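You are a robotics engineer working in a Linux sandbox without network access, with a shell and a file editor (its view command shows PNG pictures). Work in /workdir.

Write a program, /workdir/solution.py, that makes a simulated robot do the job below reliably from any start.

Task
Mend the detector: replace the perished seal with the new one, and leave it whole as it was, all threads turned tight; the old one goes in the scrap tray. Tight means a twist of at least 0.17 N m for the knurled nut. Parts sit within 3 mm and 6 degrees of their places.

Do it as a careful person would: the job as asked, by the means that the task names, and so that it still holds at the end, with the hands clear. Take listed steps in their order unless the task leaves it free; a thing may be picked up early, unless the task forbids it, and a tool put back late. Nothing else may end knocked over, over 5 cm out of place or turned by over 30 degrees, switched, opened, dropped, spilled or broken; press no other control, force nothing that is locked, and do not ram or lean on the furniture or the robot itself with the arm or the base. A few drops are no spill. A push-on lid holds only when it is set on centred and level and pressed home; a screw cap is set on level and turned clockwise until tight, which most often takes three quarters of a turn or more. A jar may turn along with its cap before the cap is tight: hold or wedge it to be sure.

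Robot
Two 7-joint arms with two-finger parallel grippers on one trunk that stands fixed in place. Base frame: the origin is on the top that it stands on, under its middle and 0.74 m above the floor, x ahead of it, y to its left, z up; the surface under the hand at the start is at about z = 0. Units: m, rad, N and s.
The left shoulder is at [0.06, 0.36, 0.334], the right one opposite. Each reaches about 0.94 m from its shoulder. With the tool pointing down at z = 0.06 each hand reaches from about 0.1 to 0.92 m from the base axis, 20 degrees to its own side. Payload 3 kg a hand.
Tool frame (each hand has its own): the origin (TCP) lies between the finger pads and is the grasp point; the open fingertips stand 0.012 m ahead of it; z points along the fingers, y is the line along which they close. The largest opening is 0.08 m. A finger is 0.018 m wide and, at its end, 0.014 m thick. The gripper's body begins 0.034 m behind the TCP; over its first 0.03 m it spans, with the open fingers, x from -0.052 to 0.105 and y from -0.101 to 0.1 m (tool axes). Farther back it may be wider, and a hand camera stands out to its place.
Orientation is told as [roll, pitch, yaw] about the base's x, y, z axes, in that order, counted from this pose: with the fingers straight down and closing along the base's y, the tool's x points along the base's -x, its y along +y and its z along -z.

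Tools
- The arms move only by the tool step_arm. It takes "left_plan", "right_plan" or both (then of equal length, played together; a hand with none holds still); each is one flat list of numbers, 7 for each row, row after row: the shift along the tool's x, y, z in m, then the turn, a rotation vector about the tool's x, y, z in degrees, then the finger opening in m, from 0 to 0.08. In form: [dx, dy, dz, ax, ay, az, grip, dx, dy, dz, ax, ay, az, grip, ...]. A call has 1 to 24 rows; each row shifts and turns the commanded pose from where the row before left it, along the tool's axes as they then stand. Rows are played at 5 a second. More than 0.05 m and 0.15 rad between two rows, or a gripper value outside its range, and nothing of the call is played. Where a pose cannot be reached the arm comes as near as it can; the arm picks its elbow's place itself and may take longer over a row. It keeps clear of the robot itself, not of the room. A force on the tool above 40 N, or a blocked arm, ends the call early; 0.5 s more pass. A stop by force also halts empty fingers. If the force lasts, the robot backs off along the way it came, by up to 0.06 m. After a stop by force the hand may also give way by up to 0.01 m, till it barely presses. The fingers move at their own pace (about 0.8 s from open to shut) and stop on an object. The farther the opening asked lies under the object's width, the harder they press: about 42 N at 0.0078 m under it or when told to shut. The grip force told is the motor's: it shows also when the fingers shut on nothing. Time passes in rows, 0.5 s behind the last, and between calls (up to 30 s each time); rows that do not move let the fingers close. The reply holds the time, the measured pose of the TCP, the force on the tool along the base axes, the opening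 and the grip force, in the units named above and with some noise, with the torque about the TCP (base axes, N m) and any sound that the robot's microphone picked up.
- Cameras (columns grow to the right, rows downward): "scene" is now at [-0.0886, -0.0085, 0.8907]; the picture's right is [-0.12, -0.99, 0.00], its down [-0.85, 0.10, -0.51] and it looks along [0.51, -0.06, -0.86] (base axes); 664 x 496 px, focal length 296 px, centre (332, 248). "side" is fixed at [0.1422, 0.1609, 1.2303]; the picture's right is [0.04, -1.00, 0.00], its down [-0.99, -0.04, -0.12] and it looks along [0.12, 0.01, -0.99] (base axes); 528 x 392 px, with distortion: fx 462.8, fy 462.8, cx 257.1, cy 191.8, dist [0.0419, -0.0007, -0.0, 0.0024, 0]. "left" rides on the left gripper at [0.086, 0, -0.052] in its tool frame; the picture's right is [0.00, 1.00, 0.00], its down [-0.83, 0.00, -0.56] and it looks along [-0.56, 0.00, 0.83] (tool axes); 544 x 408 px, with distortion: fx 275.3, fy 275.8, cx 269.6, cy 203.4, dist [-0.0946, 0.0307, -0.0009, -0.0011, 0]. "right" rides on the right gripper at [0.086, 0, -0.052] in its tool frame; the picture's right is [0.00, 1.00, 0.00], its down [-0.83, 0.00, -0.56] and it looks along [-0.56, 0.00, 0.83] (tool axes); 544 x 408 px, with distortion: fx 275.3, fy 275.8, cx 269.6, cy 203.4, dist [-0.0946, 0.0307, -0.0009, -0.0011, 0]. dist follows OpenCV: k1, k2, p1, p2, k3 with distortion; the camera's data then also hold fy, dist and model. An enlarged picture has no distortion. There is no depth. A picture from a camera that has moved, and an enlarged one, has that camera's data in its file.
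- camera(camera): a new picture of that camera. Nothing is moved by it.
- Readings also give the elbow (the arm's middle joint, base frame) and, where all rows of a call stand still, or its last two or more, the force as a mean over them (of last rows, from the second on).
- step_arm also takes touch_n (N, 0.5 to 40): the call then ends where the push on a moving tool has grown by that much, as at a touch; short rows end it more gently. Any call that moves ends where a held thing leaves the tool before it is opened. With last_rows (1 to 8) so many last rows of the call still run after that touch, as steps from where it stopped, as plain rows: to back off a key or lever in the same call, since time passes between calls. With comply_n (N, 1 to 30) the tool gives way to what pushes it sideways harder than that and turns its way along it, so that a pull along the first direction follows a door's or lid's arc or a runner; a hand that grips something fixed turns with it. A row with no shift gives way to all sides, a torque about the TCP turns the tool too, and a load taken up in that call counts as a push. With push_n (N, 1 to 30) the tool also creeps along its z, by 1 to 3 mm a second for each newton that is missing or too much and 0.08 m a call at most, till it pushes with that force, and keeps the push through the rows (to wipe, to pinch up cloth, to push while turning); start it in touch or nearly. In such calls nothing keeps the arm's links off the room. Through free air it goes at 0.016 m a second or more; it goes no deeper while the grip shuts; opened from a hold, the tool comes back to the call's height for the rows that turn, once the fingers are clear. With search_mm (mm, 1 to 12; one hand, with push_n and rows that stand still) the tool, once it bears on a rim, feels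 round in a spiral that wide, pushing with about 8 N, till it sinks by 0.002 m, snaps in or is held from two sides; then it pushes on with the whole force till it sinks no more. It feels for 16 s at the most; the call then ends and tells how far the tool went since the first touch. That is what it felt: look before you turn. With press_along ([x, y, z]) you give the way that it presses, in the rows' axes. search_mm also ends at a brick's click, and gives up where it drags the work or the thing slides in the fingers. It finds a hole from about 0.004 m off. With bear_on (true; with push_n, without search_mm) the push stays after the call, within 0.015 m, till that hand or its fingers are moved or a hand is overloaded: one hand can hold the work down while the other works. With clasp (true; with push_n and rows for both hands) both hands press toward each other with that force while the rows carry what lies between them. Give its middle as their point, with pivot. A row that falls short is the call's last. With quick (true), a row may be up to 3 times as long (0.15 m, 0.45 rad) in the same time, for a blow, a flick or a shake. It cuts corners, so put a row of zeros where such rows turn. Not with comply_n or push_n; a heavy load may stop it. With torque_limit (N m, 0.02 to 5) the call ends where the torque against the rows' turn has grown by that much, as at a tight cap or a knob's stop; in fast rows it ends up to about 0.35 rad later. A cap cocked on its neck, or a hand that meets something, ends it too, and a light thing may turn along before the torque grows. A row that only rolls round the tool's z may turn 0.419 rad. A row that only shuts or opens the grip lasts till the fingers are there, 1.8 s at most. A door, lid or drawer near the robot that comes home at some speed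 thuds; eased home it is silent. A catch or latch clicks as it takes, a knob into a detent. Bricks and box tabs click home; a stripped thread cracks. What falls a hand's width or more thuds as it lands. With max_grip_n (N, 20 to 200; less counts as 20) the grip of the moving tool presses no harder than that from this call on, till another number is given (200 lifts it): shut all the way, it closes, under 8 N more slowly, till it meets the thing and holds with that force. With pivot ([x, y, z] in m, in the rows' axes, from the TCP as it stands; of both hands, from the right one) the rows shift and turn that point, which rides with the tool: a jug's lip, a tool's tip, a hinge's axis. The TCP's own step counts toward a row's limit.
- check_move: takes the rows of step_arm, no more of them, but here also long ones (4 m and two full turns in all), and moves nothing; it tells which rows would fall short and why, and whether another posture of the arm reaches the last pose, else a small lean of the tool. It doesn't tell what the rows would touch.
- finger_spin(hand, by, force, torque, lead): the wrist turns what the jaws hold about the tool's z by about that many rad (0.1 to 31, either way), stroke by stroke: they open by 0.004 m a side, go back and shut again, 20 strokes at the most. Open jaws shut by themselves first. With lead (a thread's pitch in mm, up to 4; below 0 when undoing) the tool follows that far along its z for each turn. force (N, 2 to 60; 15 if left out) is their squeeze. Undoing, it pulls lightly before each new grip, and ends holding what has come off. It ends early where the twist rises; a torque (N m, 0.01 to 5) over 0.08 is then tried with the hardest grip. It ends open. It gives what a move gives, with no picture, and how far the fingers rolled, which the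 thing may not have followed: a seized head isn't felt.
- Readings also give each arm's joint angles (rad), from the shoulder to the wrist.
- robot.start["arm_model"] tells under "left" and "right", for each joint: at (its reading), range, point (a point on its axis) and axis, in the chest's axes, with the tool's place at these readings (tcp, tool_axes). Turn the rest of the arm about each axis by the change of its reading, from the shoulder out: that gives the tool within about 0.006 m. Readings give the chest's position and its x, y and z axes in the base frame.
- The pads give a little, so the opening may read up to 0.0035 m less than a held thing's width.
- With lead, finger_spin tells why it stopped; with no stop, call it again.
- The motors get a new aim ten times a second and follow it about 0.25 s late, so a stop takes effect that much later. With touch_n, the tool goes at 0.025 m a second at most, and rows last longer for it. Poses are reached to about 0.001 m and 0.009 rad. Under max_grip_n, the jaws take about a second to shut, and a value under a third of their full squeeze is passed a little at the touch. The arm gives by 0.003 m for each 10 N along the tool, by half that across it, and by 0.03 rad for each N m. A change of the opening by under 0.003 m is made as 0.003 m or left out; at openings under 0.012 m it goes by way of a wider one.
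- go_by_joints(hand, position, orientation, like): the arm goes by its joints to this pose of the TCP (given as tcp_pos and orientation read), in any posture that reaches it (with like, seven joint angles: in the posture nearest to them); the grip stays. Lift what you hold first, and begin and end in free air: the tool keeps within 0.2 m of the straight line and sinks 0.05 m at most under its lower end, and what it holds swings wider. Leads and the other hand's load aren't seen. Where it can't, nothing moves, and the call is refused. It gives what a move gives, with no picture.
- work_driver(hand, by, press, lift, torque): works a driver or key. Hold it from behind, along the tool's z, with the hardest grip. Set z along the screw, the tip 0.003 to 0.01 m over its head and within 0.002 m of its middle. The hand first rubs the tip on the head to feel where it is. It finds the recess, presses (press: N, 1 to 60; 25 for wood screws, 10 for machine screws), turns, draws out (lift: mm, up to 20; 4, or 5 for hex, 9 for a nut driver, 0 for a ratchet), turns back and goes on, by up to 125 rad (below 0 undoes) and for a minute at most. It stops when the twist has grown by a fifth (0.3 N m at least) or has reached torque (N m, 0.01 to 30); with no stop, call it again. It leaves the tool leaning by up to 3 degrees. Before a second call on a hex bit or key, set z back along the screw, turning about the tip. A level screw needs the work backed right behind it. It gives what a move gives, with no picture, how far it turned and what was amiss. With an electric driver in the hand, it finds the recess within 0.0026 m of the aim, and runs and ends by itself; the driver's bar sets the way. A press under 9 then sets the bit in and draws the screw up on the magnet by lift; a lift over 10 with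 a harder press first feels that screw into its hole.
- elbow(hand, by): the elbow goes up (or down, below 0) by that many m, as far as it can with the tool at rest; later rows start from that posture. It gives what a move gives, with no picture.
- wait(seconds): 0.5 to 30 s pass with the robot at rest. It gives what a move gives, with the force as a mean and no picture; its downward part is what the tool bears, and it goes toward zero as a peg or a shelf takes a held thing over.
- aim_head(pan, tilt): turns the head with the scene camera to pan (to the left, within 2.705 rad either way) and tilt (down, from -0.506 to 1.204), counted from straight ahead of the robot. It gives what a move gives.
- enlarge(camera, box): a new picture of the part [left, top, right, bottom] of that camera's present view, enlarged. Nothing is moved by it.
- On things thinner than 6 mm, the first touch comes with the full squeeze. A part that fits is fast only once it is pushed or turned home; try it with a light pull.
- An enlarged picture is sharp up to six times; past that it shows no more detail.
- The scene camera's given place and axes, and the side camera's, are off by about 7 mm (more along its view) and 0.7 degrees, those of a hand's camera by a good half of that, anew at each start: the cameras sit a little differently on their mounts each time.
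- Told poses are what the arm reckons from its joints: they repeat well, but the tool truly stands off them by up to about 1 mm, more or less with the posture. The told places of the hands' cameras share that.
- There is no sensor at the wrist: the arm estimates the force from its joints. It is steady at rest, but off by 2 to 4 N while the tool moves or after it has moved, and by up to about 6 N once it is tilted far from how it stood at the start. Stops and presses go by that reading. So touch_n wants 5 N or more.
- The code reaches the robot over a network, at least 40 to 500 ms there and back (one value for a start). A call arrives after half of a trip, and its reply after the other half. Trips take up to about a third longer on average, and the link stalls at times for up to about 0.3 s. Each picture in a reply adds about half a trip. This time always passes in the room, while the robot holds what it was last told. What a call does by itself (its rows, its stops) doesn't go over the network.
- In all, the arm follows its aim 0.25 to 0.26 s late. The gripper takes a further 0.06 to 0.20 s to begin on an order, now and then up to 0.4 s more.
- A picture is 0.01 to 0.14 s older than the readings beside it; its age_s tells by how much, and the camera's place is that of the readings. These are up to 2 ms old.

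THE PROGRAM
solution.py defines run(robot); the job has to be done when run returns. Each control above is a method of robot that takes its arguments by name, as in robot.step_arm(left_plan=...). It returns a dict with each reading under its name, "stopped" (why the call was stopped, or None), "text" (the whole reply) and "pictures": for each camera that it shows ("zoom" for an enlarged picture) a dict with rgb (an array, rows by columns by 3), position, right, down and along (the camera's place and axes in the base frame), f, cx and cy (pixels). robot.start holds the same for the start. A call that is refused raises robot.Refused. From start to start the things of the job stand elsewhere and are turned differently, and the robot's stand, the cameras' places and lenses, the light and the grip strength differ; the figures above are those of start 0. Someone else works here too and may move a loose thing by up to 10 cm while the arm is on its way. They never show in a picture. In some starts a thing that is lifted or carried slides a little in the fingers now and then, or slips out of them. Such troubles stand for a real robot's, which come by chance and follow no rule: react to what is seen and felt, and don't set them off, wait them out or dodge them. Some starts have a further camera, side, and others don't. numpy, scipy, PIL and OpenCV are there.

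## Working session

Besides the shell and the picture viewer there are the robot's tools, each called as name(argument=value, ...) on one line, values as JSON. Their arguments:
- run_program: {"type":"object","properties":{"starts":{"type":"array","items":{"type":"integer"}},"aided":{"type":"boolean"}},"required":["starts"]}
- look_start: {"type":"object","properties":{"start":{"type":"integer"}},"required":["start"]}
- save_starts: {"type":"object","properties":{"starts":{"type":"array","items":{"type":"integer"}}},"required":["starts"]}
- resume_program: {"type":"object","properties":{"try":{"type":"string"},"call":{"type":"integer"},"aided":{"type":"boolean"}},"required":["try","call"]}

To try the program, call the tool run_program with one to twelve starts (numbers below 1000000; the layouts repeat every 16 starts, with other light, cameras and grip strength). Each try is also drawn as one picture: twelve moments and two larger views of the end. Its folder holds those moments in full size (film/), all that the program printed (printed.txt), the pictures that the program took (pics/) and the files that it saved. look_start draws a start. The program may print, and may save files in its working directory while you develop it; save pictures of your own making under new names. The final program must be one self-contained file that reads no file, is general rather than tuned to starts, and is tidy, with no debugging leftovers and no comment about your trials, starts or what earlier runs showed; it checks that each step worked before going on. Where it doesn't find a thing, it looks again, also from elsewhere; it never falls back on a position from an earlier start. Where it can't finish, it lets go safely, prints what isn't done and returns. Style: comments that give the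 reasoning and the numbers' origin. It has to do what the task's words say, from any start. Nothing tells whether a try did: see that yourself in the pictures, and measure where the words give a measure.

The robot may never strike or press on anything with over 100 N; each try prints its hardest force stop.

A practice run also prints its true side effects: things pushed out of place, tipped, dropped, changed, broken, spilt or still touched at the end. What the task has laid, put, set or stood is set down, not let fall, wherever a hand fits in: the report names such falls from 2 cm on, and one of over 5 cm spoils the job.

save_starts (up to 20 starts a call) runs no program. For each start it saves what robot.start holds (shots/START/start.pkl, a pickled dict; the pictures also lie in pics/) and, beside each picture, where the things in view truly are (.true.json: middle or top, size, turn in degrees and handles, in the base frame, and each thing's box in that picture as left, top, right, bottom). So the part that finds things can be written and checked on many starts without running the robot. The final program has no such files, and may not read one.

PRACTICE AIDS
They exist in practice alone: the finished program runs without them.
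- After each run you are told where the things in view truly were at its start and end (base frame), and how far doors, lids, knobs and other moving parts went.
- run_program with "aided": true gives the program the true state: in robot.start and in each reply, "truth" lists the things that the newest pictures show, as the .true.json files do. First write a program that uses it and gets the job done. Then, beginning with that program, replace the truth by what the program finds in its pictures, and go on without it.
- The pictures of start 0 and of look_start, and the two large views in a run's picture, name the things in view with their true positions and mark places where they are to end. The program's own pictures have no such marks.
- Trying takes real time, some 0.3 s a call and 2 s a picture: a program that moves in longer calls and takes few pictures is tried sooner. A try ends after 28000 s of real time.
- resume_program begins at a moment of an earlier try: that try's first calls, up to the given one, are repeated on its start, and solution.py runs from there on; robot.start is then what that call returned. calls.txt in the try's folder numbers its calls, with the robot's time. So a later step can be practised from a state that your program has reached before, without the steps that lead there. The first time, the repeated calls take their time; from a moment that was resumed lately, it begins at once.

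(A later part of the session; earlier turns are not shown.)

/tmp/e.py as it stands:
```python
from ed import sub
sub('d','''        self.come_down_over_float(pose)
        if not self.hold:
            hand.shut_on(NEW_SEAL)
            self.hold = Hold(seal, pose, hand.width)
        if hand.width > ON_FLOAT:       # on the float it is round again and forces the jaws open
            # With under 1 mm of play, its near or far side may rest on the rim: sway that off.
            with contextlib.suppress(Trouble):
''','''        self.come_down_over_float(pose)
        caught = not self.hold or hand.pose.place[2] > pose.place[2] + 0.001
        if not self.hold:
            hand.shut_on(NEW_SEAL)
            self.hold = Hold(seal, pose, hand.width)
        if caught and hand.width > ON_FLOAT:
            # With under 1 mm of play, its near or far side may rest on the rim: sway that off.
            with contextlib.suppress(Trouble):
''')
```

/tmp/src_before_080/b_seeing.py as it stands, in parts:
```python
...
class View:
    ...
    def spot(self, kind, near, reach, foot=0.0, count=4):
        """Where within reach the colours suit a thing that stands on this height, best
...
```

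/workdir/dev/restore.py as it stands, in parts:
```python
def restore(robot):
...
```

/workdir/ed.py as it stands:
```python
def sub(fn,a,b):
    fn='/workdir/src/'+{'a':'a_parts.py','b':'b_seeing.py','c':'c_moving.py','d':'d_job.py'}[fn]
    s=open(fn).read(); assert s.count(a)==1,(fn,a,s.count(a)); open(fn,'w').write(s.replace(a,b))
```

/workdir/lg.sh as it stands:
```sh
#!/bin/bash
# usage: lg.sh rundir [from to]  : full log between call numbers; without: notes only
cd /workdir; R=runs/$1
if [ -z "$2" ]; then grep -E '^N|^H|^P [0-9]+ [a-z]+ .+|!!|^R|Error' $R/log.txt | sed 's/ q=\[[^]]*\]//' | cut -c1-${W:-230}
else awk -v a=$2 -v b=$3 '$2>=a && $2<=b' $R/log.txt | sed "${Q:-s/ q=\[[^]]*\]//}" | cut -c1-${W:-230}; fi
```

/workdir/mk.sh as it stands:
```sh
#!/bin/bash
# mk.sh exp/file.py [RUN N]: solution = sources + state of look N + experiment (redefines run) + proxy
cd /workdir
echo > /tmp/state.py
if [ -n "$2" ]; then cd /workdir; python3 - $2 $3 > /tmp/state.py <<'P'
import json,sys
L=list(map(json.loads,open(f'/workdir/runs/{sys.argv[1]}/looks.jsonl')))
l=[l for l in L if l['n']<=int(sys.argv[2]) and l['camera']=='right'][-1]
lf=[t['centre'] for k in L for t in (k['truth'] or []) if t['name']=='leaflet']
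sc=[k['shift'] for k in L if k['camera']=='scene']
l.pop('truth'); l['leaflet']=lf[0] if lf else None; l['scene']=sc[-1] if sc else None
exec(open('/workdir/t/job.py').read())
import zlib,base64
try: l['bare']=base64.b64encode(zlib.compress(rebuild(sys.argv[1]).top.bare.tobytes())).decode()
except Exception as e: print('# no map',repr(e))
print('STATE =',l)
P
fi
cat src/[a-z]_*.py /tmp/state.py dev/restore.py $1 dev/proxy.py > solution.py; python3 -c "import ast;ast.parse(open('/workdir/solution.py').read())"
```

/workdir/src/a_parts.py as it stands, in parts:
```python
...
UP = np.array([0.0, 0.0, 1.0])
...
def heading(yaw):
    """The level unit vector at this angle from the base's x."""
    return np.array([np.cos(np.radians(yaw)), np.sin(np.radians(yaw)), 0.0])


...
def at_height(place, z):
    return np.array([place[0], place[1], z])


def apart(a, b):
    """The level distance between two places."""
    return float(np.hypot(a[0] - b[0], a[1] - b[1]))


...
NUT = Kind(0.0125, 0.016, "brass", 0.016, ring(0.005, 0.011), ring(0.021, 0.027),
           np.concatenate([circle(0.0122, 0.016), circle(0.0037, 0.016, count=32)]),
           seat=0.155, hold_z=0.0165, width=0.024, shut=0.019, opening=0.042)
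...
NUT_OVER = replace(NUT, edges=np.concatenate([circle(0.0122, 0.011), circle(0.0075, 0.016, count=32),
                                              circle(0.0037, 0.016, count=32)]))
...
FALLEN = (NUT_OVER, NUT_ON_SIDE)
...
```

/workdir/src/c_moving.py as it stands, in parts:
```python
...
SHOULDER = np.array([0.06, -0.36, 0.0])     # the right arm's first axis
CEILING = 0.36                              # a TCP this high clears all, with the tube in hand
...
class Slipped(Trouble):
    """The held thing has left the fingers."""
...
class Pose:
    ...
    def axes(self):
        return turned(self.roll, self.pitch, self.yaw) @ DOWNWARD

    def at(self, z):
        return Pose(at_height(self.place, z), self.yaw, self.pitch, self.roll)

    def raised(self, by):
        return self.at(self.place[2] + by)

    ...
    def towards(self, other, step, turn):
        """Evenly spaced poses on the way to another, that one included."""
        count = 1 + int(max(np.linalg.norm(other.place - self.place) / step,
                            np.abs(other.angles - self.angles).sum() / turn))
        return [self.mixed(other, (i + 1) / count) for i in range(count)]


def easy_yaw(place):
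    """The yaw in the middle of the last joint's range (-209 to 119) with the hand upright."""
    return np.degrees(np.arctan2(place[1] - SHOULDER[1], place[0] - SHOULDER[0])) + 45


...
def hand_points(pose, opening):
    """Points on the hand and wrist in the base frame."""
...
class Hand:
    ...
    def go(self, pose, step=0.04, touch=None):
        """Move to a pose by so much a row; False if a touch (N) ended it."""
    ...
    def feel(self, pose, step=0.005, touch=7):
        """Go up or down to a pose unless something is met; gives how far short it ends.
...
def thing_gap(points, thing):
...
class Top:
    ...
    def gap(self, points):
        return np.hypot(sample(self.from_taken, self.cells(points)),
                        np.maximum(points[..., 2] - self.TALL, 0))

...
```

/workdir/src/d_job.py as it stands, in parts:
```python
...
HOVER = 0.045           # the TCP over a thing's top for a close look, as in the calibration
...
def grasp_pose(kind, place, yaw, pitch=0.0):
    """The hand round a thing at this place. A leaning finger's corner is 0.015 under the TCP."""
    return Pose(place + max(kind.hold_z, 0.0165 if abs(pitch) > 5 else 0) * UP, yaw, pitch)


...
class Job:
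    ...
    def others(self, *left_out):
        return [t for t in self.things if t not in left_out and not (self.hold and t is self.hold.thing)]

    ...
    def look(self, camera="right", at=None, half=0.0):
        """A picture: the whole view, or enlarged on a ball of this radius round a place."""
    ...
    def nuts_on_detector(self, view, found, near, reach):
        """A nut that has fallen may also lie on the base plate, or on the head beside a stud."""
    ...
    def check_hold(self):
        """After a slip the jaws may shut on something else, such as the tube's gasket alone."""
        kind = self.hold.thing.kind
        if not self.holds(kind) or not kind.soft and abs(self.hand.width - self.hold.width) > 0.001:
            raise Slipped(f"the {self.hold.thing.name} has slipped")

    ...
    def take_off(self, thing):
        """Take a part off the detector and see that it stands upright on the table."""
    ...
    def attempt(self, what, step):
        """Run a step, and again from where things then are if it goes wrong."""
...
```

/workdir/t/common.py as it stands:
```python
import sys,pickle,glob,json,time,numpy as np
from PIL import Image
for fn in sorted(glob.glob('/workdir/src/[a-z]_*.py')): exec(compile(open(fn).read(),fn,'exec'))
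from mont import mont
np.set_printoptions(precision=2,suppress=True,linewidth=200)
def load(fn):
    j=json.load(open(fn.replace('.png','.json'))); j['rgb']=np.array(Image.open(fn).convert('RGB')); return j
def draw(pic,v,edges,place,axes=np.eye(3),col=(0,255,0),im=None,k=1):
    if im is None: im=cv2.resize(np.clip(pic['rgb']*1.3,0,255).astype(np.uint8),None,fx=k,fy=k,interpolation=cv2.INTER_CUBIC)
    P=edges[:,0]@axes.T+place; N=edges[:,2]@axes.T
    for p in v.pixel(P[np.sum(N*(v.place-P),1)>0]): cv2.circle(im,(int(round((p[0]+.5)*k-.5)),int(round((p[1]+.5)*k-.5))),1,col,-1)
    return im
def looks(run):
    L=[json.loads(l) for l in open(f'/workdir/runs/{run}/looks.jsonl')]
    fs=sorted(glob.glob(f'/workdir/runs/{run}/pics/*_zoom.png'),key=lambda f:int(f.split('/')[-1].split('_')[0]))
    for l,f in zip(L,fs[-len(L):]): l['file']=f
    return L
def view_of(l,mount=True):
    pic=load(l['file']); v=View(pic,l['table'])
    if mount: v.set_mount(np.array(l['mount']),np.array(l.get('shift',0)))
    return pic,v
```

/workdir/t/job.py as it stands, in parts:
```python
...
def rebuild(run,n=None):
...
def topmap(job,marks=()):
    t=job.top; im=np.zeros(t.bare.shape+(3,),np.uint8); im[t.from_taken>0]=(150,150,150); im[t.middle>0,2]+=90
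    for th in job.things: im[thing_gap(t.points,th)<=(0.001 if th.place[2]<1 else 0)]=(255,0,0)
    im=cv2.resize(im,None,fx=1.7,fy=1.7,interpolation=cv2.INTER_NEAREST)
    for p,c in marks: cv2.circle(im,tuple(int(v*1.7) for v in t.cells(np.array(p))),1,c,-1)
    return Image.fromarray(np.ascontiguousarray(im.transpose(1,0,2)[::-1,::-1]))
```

```bash
cd /workdir; W=230 ./lg.sh 080_start41 124 170 | grep '^c' | cut -c1-170 | sort -k5 | awk '{$2=""; print}' | cut -c28-120 | uniq -c | head -12; cat > /tmp/chk.py <<'P'
exec(open('/workdir/t/job.py').read())
for run,n,place in (('080_start23',107,[.169,.099,0]),('080_start41',107,[.187,.121,.006])):
    job=rebuild(run,n); nut=job.nuts[1]; nut.place=np.array(place); easy=easy_yaw(nut.place)
    print(run,easy)
    res=[]
    for yaw in easy+np.arange(-135,136,15):
        for pitch in (0,-8,8,-15,15,-22,25,42):
            pose=grasp_pose(NUT,nut.place,yaw,pitch); P=hand_points(pose,NUT.opening)
            g={t.name:round(float(thing_gap(P,t).min()),4) for t in job.others(nut)}; g['top']=round(float(job.top.gap(P).min())+.005,4)
            k=min(g,key=g.get); g2=dict(g); g2.pop('top'); res.append((min(g2.values()),g[k],k,round(yaw),pitch))
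    for r in sorted(res,reverse=True)[:10]: print(r)
    topmap(job,[(place,(0,255,0))]).save(f'/tmp/{run}.png')
a=[Image.open(f'/tmp/{r}.png') for r in ('080_start23','080_start41')]
m=Image.new('RGB',(a[0].width*2,a[0].height)); [m.paste(x,(i*a[0].width,0)) for i,x in enumerate(a)]; m.save('/tmp/m.png')
P
python3 /tmp/chk.py
```

```text
      1 ort: row 2, 3 (row 2: the arm is stretched; short by 0.048 m and 0.14 rad; no clear posture r
      1 ort: row 2, 3 (row 2: the arm would meet the other arm; short by 0.095 m and 0.262 rad; anoth
      1 ort: row 2, 3 (row 2: the arm would meet the other arm; short by 0.122 m and 0.541 rad; anoth
      1 ort: row 2, 3 (row 2: the arm would meet the other arm; short by 0.14 m and 0.489 rad; anothe
      1 ort: row 2, 3 (row 2: the arm would meet the other arm; short by 0.143 m and 0.262 rad; no cl
      1 ort: row 2, 3 (row 2: the arm would meet the other arm; short by 0.145 m and 0.262 rad; anoth
      1 ort: row 2, 3 (row 2: the arm would meet the other arm; short by 0.148 m and 0.384 rad; anoth
      1 ort: row 2, 3 (row 2: the arm would meet the other arm; short by 0.149 m and 0.384 rad; no cl
      1 ort: row 2, 3 (row 2: the arm would meet the other arm; short by 0.152 m and 0.192 rad; anoth
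      1 ort: row 2, 3 (row 2: the arm would meet the other arm; short by 0.152 m and 0.244 rad; no cl
      1 ort: row 2, 3 (row 2: the arm would meet the other arm; short by 0.154 m and 0.017 rad; anoth
      1 ort: row 2, 3 (row 2: the arm would meet the other arm; short by 0.154 m and 0.122 rad; anoth
080_start23 121.64125859319536
(0.0044, 0.0044, 'detector', 2, -22)
(0.0006, 0.0006, 'vent head', 2, -15)
(0.0004, 0.0004, 'detector', 17, -22)
(0.0004, 0.0004, 'detector', -13, -22)
(0.0, 0.0, 'vent head', 182, 42)
(0.0, 0.0, 'vent head', 167, 42)
(0.0, 0.0, 'vent head', 2, -8)
(0.0, 0.0, 'vent head', -13, -8)
(0.0, 0.0, 'detector', 257, 42)
(0.0, 0.0, 'detector', 257, 25)
080_start41 120.20954068984956
(0.0, 0.0, 'vent head', 180, -22)
(0.0, 0.0, 'detector', 255, 42)
(0.0, 0.0, 'detector', 255, 25)
(0.0, 0.0, 'detector', 255, 15)
(0.0, 0.0, 'detector', 255, 8)
(0.0, 0.0, 'detector', 255, 0)
(0.0, 0.0, 'detector', 255, -8)
(0.0, 0.0, 'detector', 255, -15)
(0.0, 0.0, 'detector', 255, -22)
(0.0, 0.0, 'detector', 240, 42)
```

View /tmp/m.png

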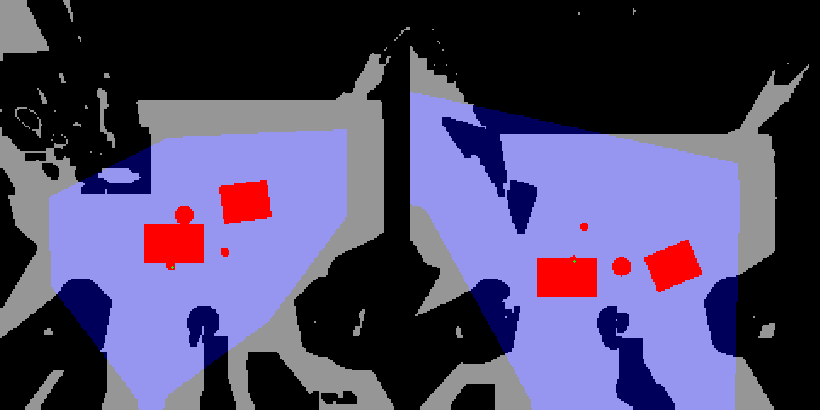

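```bash
cd /workdir; python3 - <<'P'
from ed import sub
sub('d','ASLANT = (-15.0, 25.0, 42.0)','ASLANT = (-20.0, 25.0, 42.0)')
sub('d','''    def travel(self, goal):
        """Go up, across and down to a pose, no higher than it takes to clear everything."""
        start = self.hand.pose

        def gaps(pose):''','''    def clear_height(self, start, goal):
        """The lowest height at which the way from one pose to the other clears everything."""
        def gaps(pose):''')
sub('d','''        if apart(start.place, goal.place) > 0.01 or abs(start.angles - goal.angles).max() > 5:
            lowest = max(start.place[2], goal.place[2])
            for z in np.arange(lowest, max(lowest, CEILING) + 0.001, 0.01):
                way = np.array([gaps(p) for p in [start.at(z)] + start.at(z).towards(goal.at(z), 0.015, 10)])
                # Things that are only guessed to be tall may stand as near as at the ends.
                if way[:, 0].min() > 0.014 and way[:, 1].min() >= min(0.015, way[0, 1], way[-1, 1]):
                    break
            if z > start.place[2] + 0.002:
                self.hand.go(start.at(z))
            if z > goal.place[2] + 0.002:
                self.hand.go(goal.at(z))
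        self.hand.go(goal, step=0.03)
''','''        lowest = max(start.place[2], goal.place[2])
        for z in np.arange(lowest, max(lowest, CEILING) + 0.001, 0.01):
            way = np.array([gaps(p) for p in [start.at(z)] + start.at(z).towards(goal.at(z), 0.015, 10)])
            # Things that are only guessed to be tall may stand as near as at the ends.
            if way[:, 0].min() > 0.014 and way[:, 1].min() >= min(0.015, way[0, 1], way[-1, 1]):
                break
        return z

    def travel(self, goal):
        """Go up, across and down to a pose."""
        start = self.hand.pose
        if apart(start.place, goal.place) > 0.01 or abs(start.angles - goal.angles).max() > 5:
            z = self.clear_height(start, goal)
            if z > start.place[2] + 0.002:
                self.hand.go(start.at(z))
            if z > goal.place[2] + 0.002:
                self.hand.go(goal.at(z))
        self.hand.go(goal, step=0.03)

    def right_hand(self):
        """Stand the hand upright, as low as may be, if it leans so that the wrist is bent
        backwards. Rising like that, the wrist would swing round to the ends of its joints."""
        start = self.hand.pose
        if abs(start.pitch) > 5 and self.hand.now["right_joint angles"][5] < 0:
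            upright = Pose(start.place, start.yaw)
            z = self.clear_height(start.at(max(start.place[2], 0.05)), upright)
            self.hand.go(start.at(z))
            self.hand.go(upright.at(z))
''')
sub('d','''            raise Slipped(f"the {thing.name} does not come up")
        self.check_hold()
''','''            raise Slipped(f"the {thing.name} does not come up")
        self.check_hold()
        self.right_hand()
''')
sub('d','''        self.hand.go(pose.at(thing.kind.height + HOVER), step=0.02)
''','''        self.hand.go(pose.at(thing.kind.height + HOVER), step=0.02)
        self.right_hand()
''')
sub('d','''        with contextlib.suppress(OutOfReach):   # as high as the arm gets
''','''        with contextlib.suppress(OutOfReach):   # as high as the arm gets
            self.right_hand()
''')
sub('d','''        if not self.hand.feel(pose.raised(0.008)):
            self.hand.go(pose.raised(-0.005), step=0.0012, touch=6)
            if self.hand.pose.place[2] > pose.place[2] + 0.002:
                self.hand.feel(pose.raised(-0.005), step=0.0012)
''','''        # With a seal, which gives, or with a leaning hand the fingertips would bear first.
        end = pose.raised(0 if self.hold.thing.kind.soft or pose.pitch else -0.005)
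        if not self.hand.feel(pose.raised(0.008)):
            self.hand.go(end, step=0.0012, touch=6)
            if self.hand.pose.place[2] > pose.place[2] + 0.002:
                self.hand.feel(end, step=0.0012)
''')
sub('d','''                    choices.append((min(room, 0.025) - 2e-5 * abs(yaw - self.hand.aim.yaw)
''','''                    choices.append((min(room, 0.025) - 2e-5 * abs(yaw - self.hand.aim.yaw) - 0.03 * pose.outward
''')
sub('d','''                choices.append((cost[i] + 10 * tight + 3e-4 * abs(pose.yaw - self.hand.aim.yaw), pose))''','''                choices.append((cost[i] + 10 * tight + 0.5 * pose.outward
                                + 3e-4 * abs(pose.yaw - self.hand.aim.yaw), pose))''')
sub('c','''    def mixed(self, other, share):''','''    @property
    def outward(self):
        """How far the fingers point away from the shoulder, which bends the wrist backwards."""
        line = at_height(self.place - SHOULDER, 0)
        return max(self.axes[:, 2] @ line / np.linalg.norm(line), 0)

    def mixed(self, other, share):''')
sub('c','''        for _ in range(4):
            with contextlib.suppress(self.robot.Refused):
                if self.pose.place[2] > 0.28:       # on its way the tool may sink by 0.05
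''','''        # On its way the tool may sink by 0.05, so it starts from lower down only as a last resort.
        for least in (0.28, 0.28, 0.25, 0.21):
            with contextlib.suppress(self.robot.Refused):
                if self.pose.place[2] > least:
''')
P
grep -n "def close_look" -A 14 src/d_job.py | head -20
```

```text
148:    def close_look(self, thing):
149-        """From over where the thing should be, measure where it is; False if not there."""
150-        for _ in range(3):
151-            top, pose = thing.place + thing.kind.height * UP, self.hand.pose
152-            if self.room(top[None], thing, self.tray) <= 0.005:
153-                return False            # something else stands there
154-            if apart(pose.place, top) > 0.004 or abs(pose.pitch) > 5:
155-                pose = self.come_over(lambda: self.best_grasp(thing))
156-                top = thing.place + thing.kind.height * UP
157-            # Leaning back, the camera hangs lower and would see the top too flat.
158-            self.hand.go(pose.at(top[2] + HOVER * (2 if pose.pitch < -5 else 1)), step=0.03)
159-            view = self.look(at=top, half=thing.kind.radius + 0.035)
160-            refine = view.refine_nut if thing in self.nuts else view.refine
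161-            found = [refine(seen) for seen in self.candidates(view, thing, thing.place, 0.05)]
162-            note("close", thing.name, thing.place, [(f.place, f.yaw, f.score, "OVER" if f.kind is NUT_OVER else "SIDE" if f.kind is NUT_ON_SIDE else "") for f in sorted(found, key=lambda f: -f.score)[:3]])
```

```bash
cd /workdir; cat > exp/e22.py <<'P'

def run(robot):
    job=restore(robot)
    job.attempt('nut', lambda: job.take_off(job.nuts[WHICH]))
    job.look()
P
(cat exp/e22.py; echo WHICH=0) > /tmp/e.py; ./mk.sh /tmp/e.py 080_start39 405; sed -n '403,407p' runs/080_start39/calls.txt | cut -c1-150
```

```text
403 683.9 s step_arm
404 685.5 s step_arm
405 685.6 s enlarge
406 685.9 s check_move
407 686.9 s step_arm
```

resume_program(try="runs/080_start39", call=405, aided=true)

```text
start 39: the program ran to its end; ended at 1456 s after 705 calls; force stops 1, the hardest at 40 N; side effects: none; picture: runs/081_start39/film.png
truly, at the start (base frame, m): detector float middle [0.235, 0.09, 0.073], turned -90.0 degrees; seal middle [0.319, 0.058, 0.006], turned 2.0 degrees; sight tube middle [0.235, 0.09, 0.094], turned -90.0 degrees; vent head middle [0.235, 0.09, 0.164], turned -90.0 degrees; knurled nut middle [0.235, 0.131, 0.163], turned -90.0 degrees; knurled nut middle [0.235, 0.049, 0.163], turned -90.0 degrees; perished seal middle [0.235, 0.09, 0.048], turned -90.0 degrees; scrap tray top [0.356, -0.121, 0.004], turned 94.0 degrees; leaflet middle [0.468, 0.362, 0.133], turned -89.0 degrees; scrap tray middle [0.356, -0.121, 0.011], turned 94.0 degrees
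truly, at the end (base frame, m): detector float middle [0.236, 0.089, 0.073], turned -89.0 degrees; seal middle [0.235, 0.09, 0.048], turned -113.0 degrees; sight tube middle [0.235, 0.089, 0.094], turned 3.0 degrees; vent head middle [0.235, 0.09, 0.164], turned -90.0 degrees; knurled nut middle [0.235, 0.131, 0.164], turned 15.0 degrees; knurled nut middle [0.138, -0.111, 0.008], turned 61.0 degrees; perished seal middle [0.356, -0.119, 0.01], turned -124.0 degrees; scrap tray top [0.356, -0.121, 0.004], turned 94.0 degrees; scrap tray middle [0.356, -0.121, 0.011], turned 94.0 degrees; door lever middle [0.722, 0.961, 0.281], turned to -0.0 degrees (shut 0.0, open 40.0)
truly, parts that move: door lever turns from 0 (shut) to 40 (open) degrees: -0 at the start, -0 to -0 on the way, -0 at the end
nut: the knurled nut cannot be stood upright in a free place
nut: the knurled nut cannot be stood upright in a free place
nut: a part has slipped out of the fingers
nut: the knurled nut is not to be found on the table
nut: a nut is no longer on its stud
nut: a pose was out of reach
```

```bash
cd /workdir; W=170 ./lg.sh 081_start39 | grep -v '^P [0-9]* [a-z]* $' | head -50; Q='s/F\[[^]]*\] Mz=[^ ]*//' W=170 ./lg.sh 081_start39 4 34 | grep -v '^[cPNH]'
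```

```text
P 1 right float[236 89 73] seal[235 90 48] tube[235 89 94] head[235 90 164]y-90 nut[235 131 164] nut[173 -70 8]t180 old[356 -119 10] tray[356 -121 4]y94 tray[356 -121 11]
P 2 scene lever[722 961 281]
N 3 t=686.9 STEP nut
N 5 t=688.7 close knurled nut [ 0.2104 -0.0589  0.    ] (([ 0.1738 -0.0704  0.    ] 0 0.7042 OVER))
N 11 t=693.9 close knurled nut [ 0.1738 -0.0704  0.    ] (([ 0.1737 -0.0698  0.    ] 0 0.7686 OVER))
P 22 right nut[153 -138 221]t110
H 22 knurled nut [1.7 -0.1 -0.0] tilt 110 w 23.7
N 22 t=710.9 park knurled nut [ 0.1597 -0.1348  0.0165] 21.12
N 25 t=716.9 above knurled nut 0.0014
P 50 right gasket[235 89 136] nut[158 -136 13]t90
N 50 t=723.8 moved? scrap tray [ 0.3561 -0.1204  0.    ] [ 0.3641 -0.0964  0.    ] 0.81600296 0
N 52 t=725.9 close knurled nut [ 0.1597 -0.1348  0.    ] (([ 0.1562 -0.1354  0.    ] 21.14 0.8924 SIDE))
P 65 right nut[161 -134 221]t90
H 65 knurled nut [-3.9 -0.3 -2.0] tilt 90 w 23.7
N 65 t=736.1 park knurled nut [ 0.1597 -0.1348  0.0165] 21.12
N 68 t=742.3 above knurled nut -0.0001
P 75 right nut[161 -134 12]t90
N 75 t=746.9 moved? scrap tray [ 0.3561 -0.1204  0.    ] [ 0.3641 -0.0964  0.    ] 0.80749637 0
N 77 t=749.6 close knurled nut [ 0.1597 -0.1348  0.    ] (([ 0.1593 -0.1335  0.    ] 21.33 0.8403 SIDE))
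P 90 right nut[163 -135 221]t90
H 90 knurled nut [-4.5 -1.0 -2.2] tilt 90 w 23.7
N 90 t=760.1 park knurled nut [ 0.1597 -0.1348  0.0165] 21.12
N 93 t=766.2 above knurled nut 0.0004
P 100 right nut[162 -135 12]t90
N 100 t=770.4 moved? scrap tray [ 0.3561 -0.1204  0.    ] [ 0.3641 -0.0964  0.    ] 0.8074836 0
N 102 t=772.9 close knurled nut [ 0.1597 -0.1348  0.    ] (([ 0.1605 -0.1346  0.    ] 22.9 0.9102 SIDE))
P 115 right nut[161 -135 221]t90
H 115 knurled nut [-3.4 -1.4 -1.6] tilt 90 w 23.7
N 115 t=783.3 park knurled nut [ 0.1597 -0.1348  0.0165] 21.12
N 118 t=789.6 above knurled nut -0.0001
P 125 right nut[162 -136 12]t90
N 125 t=794.3 moved? scrap tray [ 0.3561 -0.1204  0.    ] [ 0.3681 -0.0964  0.    ] 0.8055132 0
N 127 t=797.0 close knurled nut [ 0.1597 -0.1348  0.    ] (([ 0.1599 -0.1357  0.    ] 21.85 0.8981 SIDE))
P 142 right nut[161 -133 220]t90
H 142 knurled nut [-3.7 0.4 -0.5] tilt 90 w 23.7
N 142 t=809.3 park knurled nut [ 0.1597 -0.1348  0.0165] 21.12
N 145 t=815.6 above knurled nut 0.0005
P 152 right nut[161 -136 12]t90
N 154 t=822.6 close knurled nut [ 0.1597 -0.1348  0.    ] (([ 0.1591 -0.1353  0.    ] 21.18 0.8892 SIDE))
N 164 t=830.4 TROUBLE the knurled nut cannot be stood upright in a free place
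P 165 right nut[161 -135 47]t90
H 165 knurled nut [-4.0 -0.3 -2.2] tilt 90 w 23.7
N 169 t=841.8 STEP nut
P 173 right nut[161 -133 221]t90
H 173 knurled nut [-3.3 -1.1 -2.1] tilt 90 w 23.7
N 173 t=845.8 park knurled nut [ 0.1597 -0.1348  0.0165] 81.12
N 176 t=851.7 above knurled nut 0.0003
P 182 right nut[160 -132 12]t90
N 184 t=858.2 close knurled nut [ 0.1597 -0.1348  0.    ] (([ 0.1591 -0.1336  0.    ] 80.95 0.9435 SIDE))
P 195 right nut[159 -133 221]t90
m 4 t=688.7 6 [208.6 -58.0 61.4] [-0.2 0.1 93.4]  w=42.3 gf=0.0    q=[0.54 0.14 0.46 2.88 -0.43 0.15 -0.21]
m 7 t=690.6 5 [209.6 -59.0 224.8] [0.0 -0.2 93.4]  w=42.3 gf=0.1    q=[0.65 -0.56 0.51 2.86 0.37 0.81 -0.79]
m 8 t=691.6 2 [173.8 -69.6 225.2] [-0.1 0.3 98.4]  w=42.3 gf=0.1    q=[0.75 -0.65 0.52 2.92 0.40 0.85 -0.81]
m 10 t=693.9 6 [173.4 -70.5 60.7] [0.3 0.3 98.3]  w=42.3 gf=0.0    q=[0.51 0.10 0.56 2.96 -0.45 0.12 -0.21]
m 14 t=698.0 7 [174.0 -69.9 60.5] [0.3 -22.1 128.4]  w=42.3 gf=0.1    q=[1.10 0.09 0.15 2.85 1.62 0.31 -2.58]
m 15 t=699.0 2 [174.3 -70.0 36.0] [0.2 -22.1 128.4]  w=42.3 gf=0.0    q=[1.09 0.21 0.15 2.79 1.77 0.30 -2.76]
m 16 t=700.4 4 [173.6 -70.1 16.1] [0.2 -22.1 128.4]  w=42.3 gf=0.1 {'touch_n': 7}   q=[1.10 0.29 0.13 2.74 1.88 0.30 -2.89]
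m 17 t=701.6 1 [173.6 -70.0 16.3] [0.2 -22.1 128.4]  w=23.7 gf=28.6    q=[1.10 0.29 0.13 2.74 1.88 0.30 -2.89]
m 18 t=703.5 7 [173.9 -69.9 51.3] [-0.1 -21.8 128.5]  w=23.7 gf=29.2 {'touch_n': 15}   q=[1.09 0.14 0.16 2.83 1.70 0.29 -2.66]
m 20 t=705.7 5 [173.2 -70.1 225.1] [0.0 -21.5 128.5]  w=23.7 gf=28.9    q=[0.89 -0.67 0.23 3.01 0.73 0.77 -1.69]
m 21 t=710.9 23 [159.9 -135.2 225.4] [0.3 48.1 21.7]  w=23.7 gf=29.0    q=[0.11 -0.36 0.75 2.68 0.50 1.60 0.13]
m 23 t=712.9 6 [159.3 -134.3 56.4] [0.3 48.1 21.3]  w=23.7 gf=29.0    q=[0.11 0.34 0.72 2.71 0.20 0.94 0.34]
m 24 t=714.9 7 [159.8 -134.5 24.8] [-0.1 47.7 21.1]  w=23.7 gf=28.3 {'touch_n': 7}   q=[0.16 0.46 0.64 2.68 0.12 0.84 0.38]
m 25 t=716.9 7 [160.4 -134.6 17.9] [-0.1 47.8 21.1]  w=23.7 gf=28.5 {'touch_n': 6}   q=[0.17 0.49 0.62 2.67 0.10 0.83 0.38]
m 26 t=718.3 1 [160.6 -134.5 17.9] [-0.1 47.7 21.1]  w=41.6 gf=0.2    q=[0.17 0.49 0.62 2.68 0.10 0.83 0.38]
m 27 t=719.4 3 [159.3 -135.0 59.4] [0.3 48.0 21.3]  w=41.6 gf=0.1    q=[0.10 0.32 0.73 2.71 0.21 0.94 0.33]
```

```bash
cd /workdir; W=200 ./lg.sh 081_start39 52 58 | grep '^c'; W=190 ./lg.sh 081_start39 | grep -v '^P [0-9]* [a-z]* $' | awk '/has slipped/{f=1} f' | head -34
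```

```text
c 53 right hand would fall short: row 3 (row 3: joint 2, 4 at its end (1 is at the shoulder); short by 0.174 m and 0.0 rad; another posture of th
c 54 right hand would fall short: row 5 (row 5: joint 2, 4 at its end (1 is at the shoulder); short by 0.174 m and 0.0 rad; another posture of th
c 56 right hand would fall short: row 2, 3 (row 2: joint 2, 4 at its end (1 is at the shoulder); short by 0.002 m and 0.349 rad; another posture 
c 57 right hand would fall short: row 4, 5 (row 4: the arm would meet the robot's body; short by 0.001 m and 0.576 rad; another posture of the ar
N 450 t=1152.0 TROUBLE a part has slipped out of the fingers
P 451 right nut[161 -78 13]t90
H 451 knurled nut [-67.4 -2.3 6.6] tilt 90 w 19.3
N 456 t=1164.0 STEP nut
P 461 right nut[212 -45 13]t90
N 461 t=1167.7 moved? knurled nut [ 0.1506 -0.1332  0.    ] [ 0.2099 -0.0442  0.    ] 0.8942056 1
N 464 t=1170.9 sits knurled nut [ 2.1385 -3.56    0.    ] -18.91 0.195 0
N 471 t=1177.1 search knurled nut (([ 0.2115 -0.0442  0.    ] 0.8249381) ([0.2347 0.1152 0.155 ] 0.47077468) ([0.3266 0.1578 0.    ] 0.9970254) ([0.3328 0.1078 0.    ] 0.9332312) ([ 0.2297 -
N 477 t=1186.0 search knurled nut (([ 0.2115 -0.0426  0.    ] 0.8534319) ([0.3266 0.1578 0.    ] 0.99696517) ([0.3328 0.1078 0.    ] 0.9294952) ([ 0.2297 -0.05    0.    ] 0.8980585) ([0.26  
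N 483 t=1192.9 search knurled nut (([0.3266 0.1578 0.    ] 0.9971147) ([0.3328 0.1078 0.    ] 0.9143731) ([ 0.2297 -0.05    0.    ] 0.90531504) ([0.26   0.0186 0.006 ] 0.4286978) ([0.2503 0.
N 493 t=1203.5 search knurled nut (([ 0.2125 -0.0422  0.    ] 0.9051482) ([0.3266 0.1578 0.    ] 0.99669313) ([0.3328 0.1078 0.    ] 0.92211) ([ 0.2297 -0.05    0.    ] 0.90488535) ([0.26   
N 500 t=1211.6 search knurled nut (([ 0.2109 -0.0437  0.    ] 0.9223473) ([0.3266 0.1578 0.    ] 0.9969694) ([0.3328 0.1078 0.    ] 0.93419987) ([ 0.2297 -0.05    0.    ] 0.89767176) ([0.26 
N 506 t=1218.5 search knurled nut (([ 0.2109 -0.0422  0.    ] 0.97581273) ([0.3266 0.1578 0.    ] 0.99684817) ([0.3328 0.1078 0.    ] 0.93283767) ([ 0.2297 -0.05    0.    ] 0.899695) ([0.26 
N 512 t=1225.6 search knurled nut (([0.3266 0.1578 0.    ] 0.9965402) ([0.3328 0.1078 0.    ] 0.92761797) ([ 0.2297 -0.05    0.    ] 0.89769924) ([0.26   0.0186 0.006 ] 0.43564686) ([0.2503 
N 518 t=1232.7 search knurled nut (([ 0.2125 -0.0422  0.    ] 0.9748802) ([0.2519 0.1168 0.155 ] 0.4974892) ([0.3266 0.1578 0.    ] 0.9966092) ([0.3328 0.1078 0.    ] 0.9272641) ([ 0.2297 -0
N 524 t=1239.3 search knurled nut (([0.3266 0.1578 0.    ] 0.9965319) ([0.3328 0.1078 0.    ] 0.92798156) ([ 0.2297 -0.05    0.    ] 0.90203327) ([0.26   0.0186 0.006 ] 0.437226) ([0.2503 0.
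N 530 t=1246.5 search knurled nut (([ 0.2125 -0.0422  0.    ] 0.9182818) ([0.255 0.134 0.155] 0.41004622) ([0.3266 0.1578 0.    ] 0.99661493) ([0.3328 0.1078 0.    ] 0.9207848) ([ 0.2297 -0.
N 536 t=1253.0 search knurled nut (([0.3266 0.1578 0.    ] 0.996097) ([0.3328 0.1094 0.    ] 0.9562767) ([ 0.2297 -0.05    0.    ] 0.9094849) ([0.26   0.0186 0.006 ] 0.43078098) ([0.2503 0.1
N 542 t=1259.9 search knurled nut (([0.3266 0.1578 0.    ] 0.9965875) ([0.3328 0.1078 0.    ] 0.9442396) ([ 0.2297 -0.05    0.    ] 0.901632) ([0.26   0.0186 0.006 ] 0.4290826) ([0.2503 0.12
N 542 t=1259.9 TROUBLE the knurled nut is not to be found on the table
N 545 t=1264.2 STEP nut
N 552 t=1273.8 TROUBLE a nut is no longer on its stud
P 553 right tray[356 -121 11]y94
N 556 t=1280.1 STEP nut
N 559 t=1283.2 sits knurled nut [ 0.9922 -3.3147  0.    ] 0 0.2066 0
N 566 t=1288.2 search knurled nut (([ 0.2127 -0.043   0.    ] 0.89973176) ([0.3266 0.1578 0.    ] 0.99654824) ([ 0.2297 -0.05    0.    ] 0.8993655) ([0.26   0.0186 0.006 ] 0.44075674) ([0.25
N 576 t=1304.5 close knurled nut [ 0.2127 -0.043   0.    ] (([ 0.2106 -0.0417  0.    ] 304.3 0.8745 SIDE))
P 588 right nut[137 -112 221]t89
H 588 knurled nut [3.3 -1.0 -0.5] tilt 89 w 23.5
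N 588 t=1319.4 moved? scrap tray [ 0.3561 -0.1204  0.    ] [ 0.3361 -0.0924  0.    ] 0.49861884 0
N 588 t=1319.4 park knurled nut [ 0.1347 -0.1098  0.0165] 118.4
N 591 t=1326.0 above knurled nut -0.0008
P 595 right nut[144 -109 13]t90
N 595 t=1329.1 close knurled nut [ 0.1347 -0.1098  0.    ] (([ 0.1416 -0.1058  0.    ] 298.7 0.9161 SIDE))
```

```bash
cd /workdir; python3 - <<'P'
from ed import sub
sub('c','''    @property
    def outward(self):
        """How far the fingers point away from the shoulder, which bends the wrist backwards."""
        line = at_height(self.place - SHOULDER, 0)
        return max(self.axes[:, 2] @ line / np.linalg.norm(line), 0)

''','')
sub('c','''def box_points(''','''def outward(place, way):
    """How far a direction points away from the shoulder. Fingers that do so bend the wrist
    backwards, which it can by 33 degrees only."""
    line = at_height(place - SHOULDER, 0)
    return max(way @ line / np.linalg.norm(line), 0)


def box_points(''')
sub('d','''                    choices.append((min(room, 0.025) - 2e-5 * abs(yaw - self.hand.aim.yaw) - 0.03 * pose.outward
''','''                    choices.append((min(room, 0.025) - 2e-5 * abs(yaw - self.hand.aim.yaw)
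                                    - 0.03 * outward(pose.place, pose.axes[:, 2])
''')
sub('d','''                choices.append((cost[i] + 10 * tight + 0.5 * pose.outward
                                + 3e-4 * abs(pose.yaw - self.hand.aim.yaw), pose))''','''                bent = outward(pose.place, pose.axes[:, 2])
                if kind in FALLEN:      # to tip it again, the fingers will point along its hub
                    hub = UP if kind is NUT_OVER else heading(self.hold.thing.yaw)
                    bent += outward(pose.place, pose.axes @ self.hold.pose.axes.T @ hub)
                choices.append((cost[i] + 10 * tight + 0.5 * bent
                                + 3e-4 * abs(pose.yaw - self.hand.aim.yaw), pose))''')
sub('d','''                + 2 * np.maximum(0.33 - from_shoulder, 0) + 3''','''                + 2 * np.maximum((0.42 if kind in FALLEN else 0.33) - from_shoulder, 0)
                + 3''')
sub('d','''        found = view.spot(thing.kind, near, reach)
        if thing in self.nuts:
            found = self.nuts_on_detector(view, found, near, reach)
''','''        found = self.spot_nuts(view, near, reach) if thing in self.nuts else view.spot(thing.kind, near, reach)
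''')
sub('d','''    def nuts_on_detector(self, view, found, near, reach):
        """A nut that has fallen may also lie on the base plate, or on the head beside a stud."""
        detector = self.detector
''','''    def spot_nuts(self, view, near, reach):
        """A nut that has fallen may also lie on the base plate, or on the head beside a stud."""
        detector, found = self.detector, view.spot(NUT, near, reach)
''')
P
grep -n "def parking_pose" -A 28 src/d_job.py; (cat exp/e22.py; echo WHICH=0) > /tmp/e.py; ./mk.sh /tmp/e.py 080_start39 405
```

```text
348:    def parking_pose(self):
349-        """Where to stand the held thing: near the detector, out of the way of later steps."""
350-        kind = self.hold.thing.kind
351-        spots = grid(self.detector.place, 0.45, 0.025, 0).reshape(-1, 3)
352-        # A fallen nut needs room all round for the leaning hand that is to tip it.
353-        spots = spots[self.room(spots[:, None]) > (0.12 if kind in FALLEN else kind.radius + 0.025)]
354-        free = np.array([block_gap(self.kept_free, s, 0, 0, 0, kind.radius, kind.height).min() for s in spots])
355-        # Close to its shoulder or the trunk the arm is cramped; past the detector it leans over it.
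356-        from_shoulder = np.linalg.norm(spots - SHOULDER, axis=1)
357-        cost = (np.linalg.norm(spots - self.detector.place, axis=1) + 20 * np.maximum(0.03 - free, 0)
358-                + 0.3 * ~self.top.inland(spots)
359-                + 2 * np.maximum((0.42 if kind in FALLEN else 0.33) - from_shoulder, 0)
360-                + 3 * np.maximum(0.15 - spots[:, 0], 0)
361-                + 2 * np.maximum(from_shoulder - apart(self.detector.place, SHOULDER), 0))
362-        choices = []
363-        for i in np.argsort(cost)[:80]:
364-            for side in (0, -30, 30, -60, 60, -90, 90):
365-                pose = self.laying_pose(spots[i], easy_yaw(spots[i]) + side)
366-                tight = max(0.03 - self.room(hand_points(pose, kind.opening)), 0)
367-                bent = outward(pose.place, pose.axes[:, 2])
368-                if kind in FALLEN:      # to tip it again, the fingers will point along its hub
369-                    hub = UP if kind is NUT_OVER else heading(self.hold.thing.yaw)
370-                    bent += outward(pose.place, pose.axes @ self.hold.pose.axes.T @ hub)
371-                choices.append((cost[i] + 10 * tight + 0.5 * bent
372-                                + 3e-4 * abs(pose.yaw - self.hand.aim.yaw), pose))
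373-        return self.first_in_reach([pose for _, pose in sorted(choices, key=lambda c: c[0])], "every free place")
374-
375-    def sideways_grasp(self):
376-        """The nearly level grasp of the seal on its seat. The hand comes in 38 degrees off
```

resume_program(try="runs/080_start39", call=405, aided=true)

```text
start 39: the program ran to its end; ended at 752 s after 57 calls; force stops 0; side effects: none; picture: runs/082_start39/film.png
truly, at the start (base frame, m): detector float middle [0.235, 0.09, 0.073], turned -90.0 degrees; seal middle [0.319, 0.058, 0.006], turned 2.0 degrees; sight tube middle [0.235, 0.09, 0.094], turned -90.0 degrees; vent head middle [0.235, 0.09, 0.164], turned -90.0 degrees; knurled nut middle [0.235, 0.131, 0.163], turned -90.0 degrees; knurled nut middle [0.235, 0.049, 0.163], turned -90.0 degrees; perished seal middle [0.235, 0.09, 0.048], turned -90.0 degrees; scrap tray top [0.356, -0.121, 0.004], turned 94.0 degrees; leaflet middle [0.468, 0.362, 0.133], turned -89.0 degrees; scrap tray middle [0.356, -0.121, 0.011], turned 94.0 degrees
truly, at the end (base frame, m): detector float middle [0.236, 0.089, 0.073], turned -89.0 degrees; seal middle [0.235, 0.09, 0.048], turned -113.0 degrees; sight tube middle [0.235, 0.089, 0.094], turned 3.0 degrees; vent head middle [0.235, 0.09, 0.164], turned -90.0 degrees; knurled nut middle [0.235, 0.131, 0.164], turned 15.0 degrees; knurled nut middle [0.485, -0.284, 0.008], turned -111.0 degrees; perished seal middle [0.356, -0.119, 0.01], turned -124.0 degrees; scrap tray top [0.356, -0.121, 0.004], turned 94.0 degrees; scrap tray middle [0.356, -0.121, 0.011], turned 94.0 degrees; door lever middle [0.722, 0.961, 0.281], turned to -0.0 degrees (shut 0.0, open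 40.0)
truly, parts that move: door lever turns from 0 (shut) to 40 (open) degrees: -0 at the start, -0 to -0 on the way, -0 at the end
```

```bash
cd /workdir; W=150 ./lg.sh 082_start39 | grep -E '^[NH]|nut' | tail -12; (cat exp/e22.py; echo WHICH=0) > /tmp/e.py; ./mk.sh /tmp/e.py 080_start21 400
```

```text
P 22 right nut[539 -242 221]t110
H 22 knurled nut [2.2 0.1 0.5] tilt 110 w 23.7
N 22 t=709.7 park knurled nut [ 0.5347 -0.2348  0.0165] 119.8
N 25 t=715.7 above knurled nut 0.0017
P 31 right nut[536 -237 13]t90
N 33 t=723.8 close knurled nut [ 0.5347 -0.2348  0.    ] (([ 0.537  -0.2387  0.    ] 120.7 0.914 SIDE) ([ 0.537  -0.2387  0.    ] 120.6 0.9128 SIDE))
P 44 right nut[485 -289 221]t20
H 44 knurled nut [-0.8 -0.5 1.0] tilt 20 w 23.7
N 44 t=738.2 park knurled nut [ 0.4847 -0.2848  0.0165] 85.04
N 47 t=744.2 above knurled nut 0.0005
P 53 right nut[485 -284 8]
N 55 t=751.7 close knurled nut [ 0.4847 -0.2848  0.    ] (([ 0.4857 -0.2836  0.    ] 0 0.85 ))
```

resume_program(try="runs/080_start21", call=400, aided=true)

```text
start 21: the program ran to its end; ended at 1390 s after 547 calls; force stops 0; side effects: none; picture: runs/083_start21/film.png
truly, at the start (base frame, m): detector float middle [0.335, 0.14, 0.073], turned -90.0 degrees; seal middle [0.201, 0.096, 0.006], turned -109.0 degrees; sight tube middle [0.335, 0.14, 0.094], turned -90.0 degrees; vent head middle [0.335, 0.14, 0.164], turned -90.0 degrees; knurled nut middle [0.335, 0.181, 0.163], turned -90.0 degrees; knurled nut middle [0.335, 0.099, 0.163], turned -90.0 degrees; perished seal middle [0.335, 0.14, 0.048], turned -90.0 degrees; scrap tray top [0.238, -0.081, 0.004], turned -129.0 degrees; leaflet middle [0.543, 0.429, 0.133], turned -90.0 degrees
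truly, at the end (base frame, m): detector float middle [0.336, 0.139, 0.073], turned -90.0 degrees; seal middle [0.335, 0.14, 0.048], turned -100.0 degrees; sight tube middle [0.335, 0.139, 0.094], turned -15.0 degrees; vent head middle [0.335, 0.14, 0.164], turned -90.0 degrees; knurled nut middle [0.335, 0.181, 0.163], turned 12.0 degrees; knurled nut middle [0.485, -0.109, 0.008], turned -96.0 degrees; perished seal middle [0.245, -0.085, 0.01], turned -84.0 degrees; scrap tray top [0.238, -0.081, 0.004], turned -129.0 degrees; scrap tray middle [0.238, -0.081, 0.011], turned -129.0 degrees
nut: the knurled nut cannot be stood upright in a free place
nut: the knurled nut cannot be stood upright in a free place
nut: the knurled nut cannot be stood upright in a free place
nut: the knurled nut cannot be stood upright in a free place
nut: a part has slipped out of the fingers
```

```bash
cd /workdir; W=150 ./lg.sh 083_start21 | grep -E '^[NH]|nut' | grep -v moved | head -44; W=200 ./lg.sh 083_start21 1 100 | grep '^c' | head -8
```

```text
P 1 right float[336 139 73] seal[335 140 48] tube[335 139 94] head[335 140 164]y-90 nut[335 181 163] nut[395 -198 8]t180 old[245 -85 10] tray[238 -81 
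N 3 t=696.5 STEP nut
N 5 t=697.4 sits knurled nut [-0.4988 -2.9909  0.    ] 0 0.2095 0
N 12 t=703.2 search knurled nut (([ 0.3946 -0.1916  0.    ] 0.9999254) ([ 0.3937 -0.1984  0.    ] 0.9859014))
N 19 t=717.4 close knurled nut [ 0.3946 -0.1916  0.    ] (([ 0.3964 -0.1979  0.    ] 0 0.8163 OVER))
P 32 right nut[482 -28 221]t110
H 32 knurled nut [-5.7 0.2 -2.3] tilt 110 w 23.7
N 32 t=734.9 park knurled nut [ 0.4852 -0.0349  0.0165] 112.4
N 35 t=741.6 above knurled nut 0.0015
P 41 right nut[476 -35 12]t90
N 43 t=749.2 close knurled nut [ 0.4852 -0.0349  0.    ] (([ 0.4757 -0.0326  0.    ] 292 0.9005 SIDE))
N 48 t=754.1 close knurled nut [ 0.4757 -0.0326  0.    ] (([ 0.4754 -0.0329  0.    ] 292.6 0.8995 SIDE))
P 58 right nut[161 113 220]t90
H 58 knurled nut [2.2 -0.3 -0.1] tilt 90 w 23.5
N 58 t=768.1 park knurled nut [0.1602 0.1151 0.0165] 123.1
N 61 t=774.8 above knurled nut -0.0001
P 65 right nut[162 113 12]t90
N 65 t=777.9 close knurled nut [0.1602 0.1151 0.    ] (([0.1602 0.1159 0.    ] 303.2 0.9348 SIDE))
P 75 right nut[162 113 221]t90
H 75 knurled nut [2.7 -0.3 -0.5] tilt 90 w 23.5
N 75 t=789.1 park knurled nut [0.1602 0.1151 0.0165] 123.1
N 78 t=795.8 above knurled nut -0.0001
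P 82 right nut[162 113 12]t90
N 82 t=798.9 close knurled nut [0.1602 0.1151 0.    ] (([0.1609 0.1153 0.    ] 302.9 0.9585 SIDE))
P 93 right nut[161 112 220]t90
H 93 knurled nut [2.3 -0.2 0.5] tilt 90 w 23.5
N 93 t=810.7 park knurled nut [0.1602 0.1151 0.0165] 123.1
N 96 t=817.2 above knurled nut 0.0003
P 100 right nut[162 113 12]t90
N 100 t=820.5 close knurled nut [0.1602 0.1151 0.    ] (([0.1604 0.1152 0.    ] 304.1 0.9176 SIDE))
P 110 right nut[161 113 221]t90
H 110 knurled nut [2.5 0.4 -0.4] tilt 90 w 23.5
N 110 t=831.5 park knurled nut [0.1602 0.1151 0.0165] 123.1
N 113 t=838.3 above knurled nut -0.0004
P 117 right nut[161 113 12]t90
N 117 t=841.6 close knurled nut [0.1602 0.1151 0.    ] (([0.16   0.1157 0.    ] 302.6 0.9408 SIDE))
N 124 t=850.1 TROUBLE the knurled nut cannot be stood upright in a free place
P 125 right nut[161 113 47]t90
H 125 knurled nut [3.0 0.5 0.2] tilt 90 w 23.5
N 129 t=861.4 STEP nut
P 133 right nut[160 112 221]t90
H 133 knurled nut [2.7 -0.3 -0.4] tilt 90 w 23.5
N 133 t=865.8 park knurled nut [0.1602 0.1151 0.0165] 93.09
N 136 t=872.6 above knurled nut 0
c 67 right hand would fall short: row 2, 3 (row 2: the arm would meet the other arm; short by 0.0 m and 0.209 rad; no clear posture reaches the l
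c 84 right hand would fall short: row 2, 3 (row 2: the arm would meet the other arm; short by 0.0 m and 0.209 rad; no clear posture reaches the l
```

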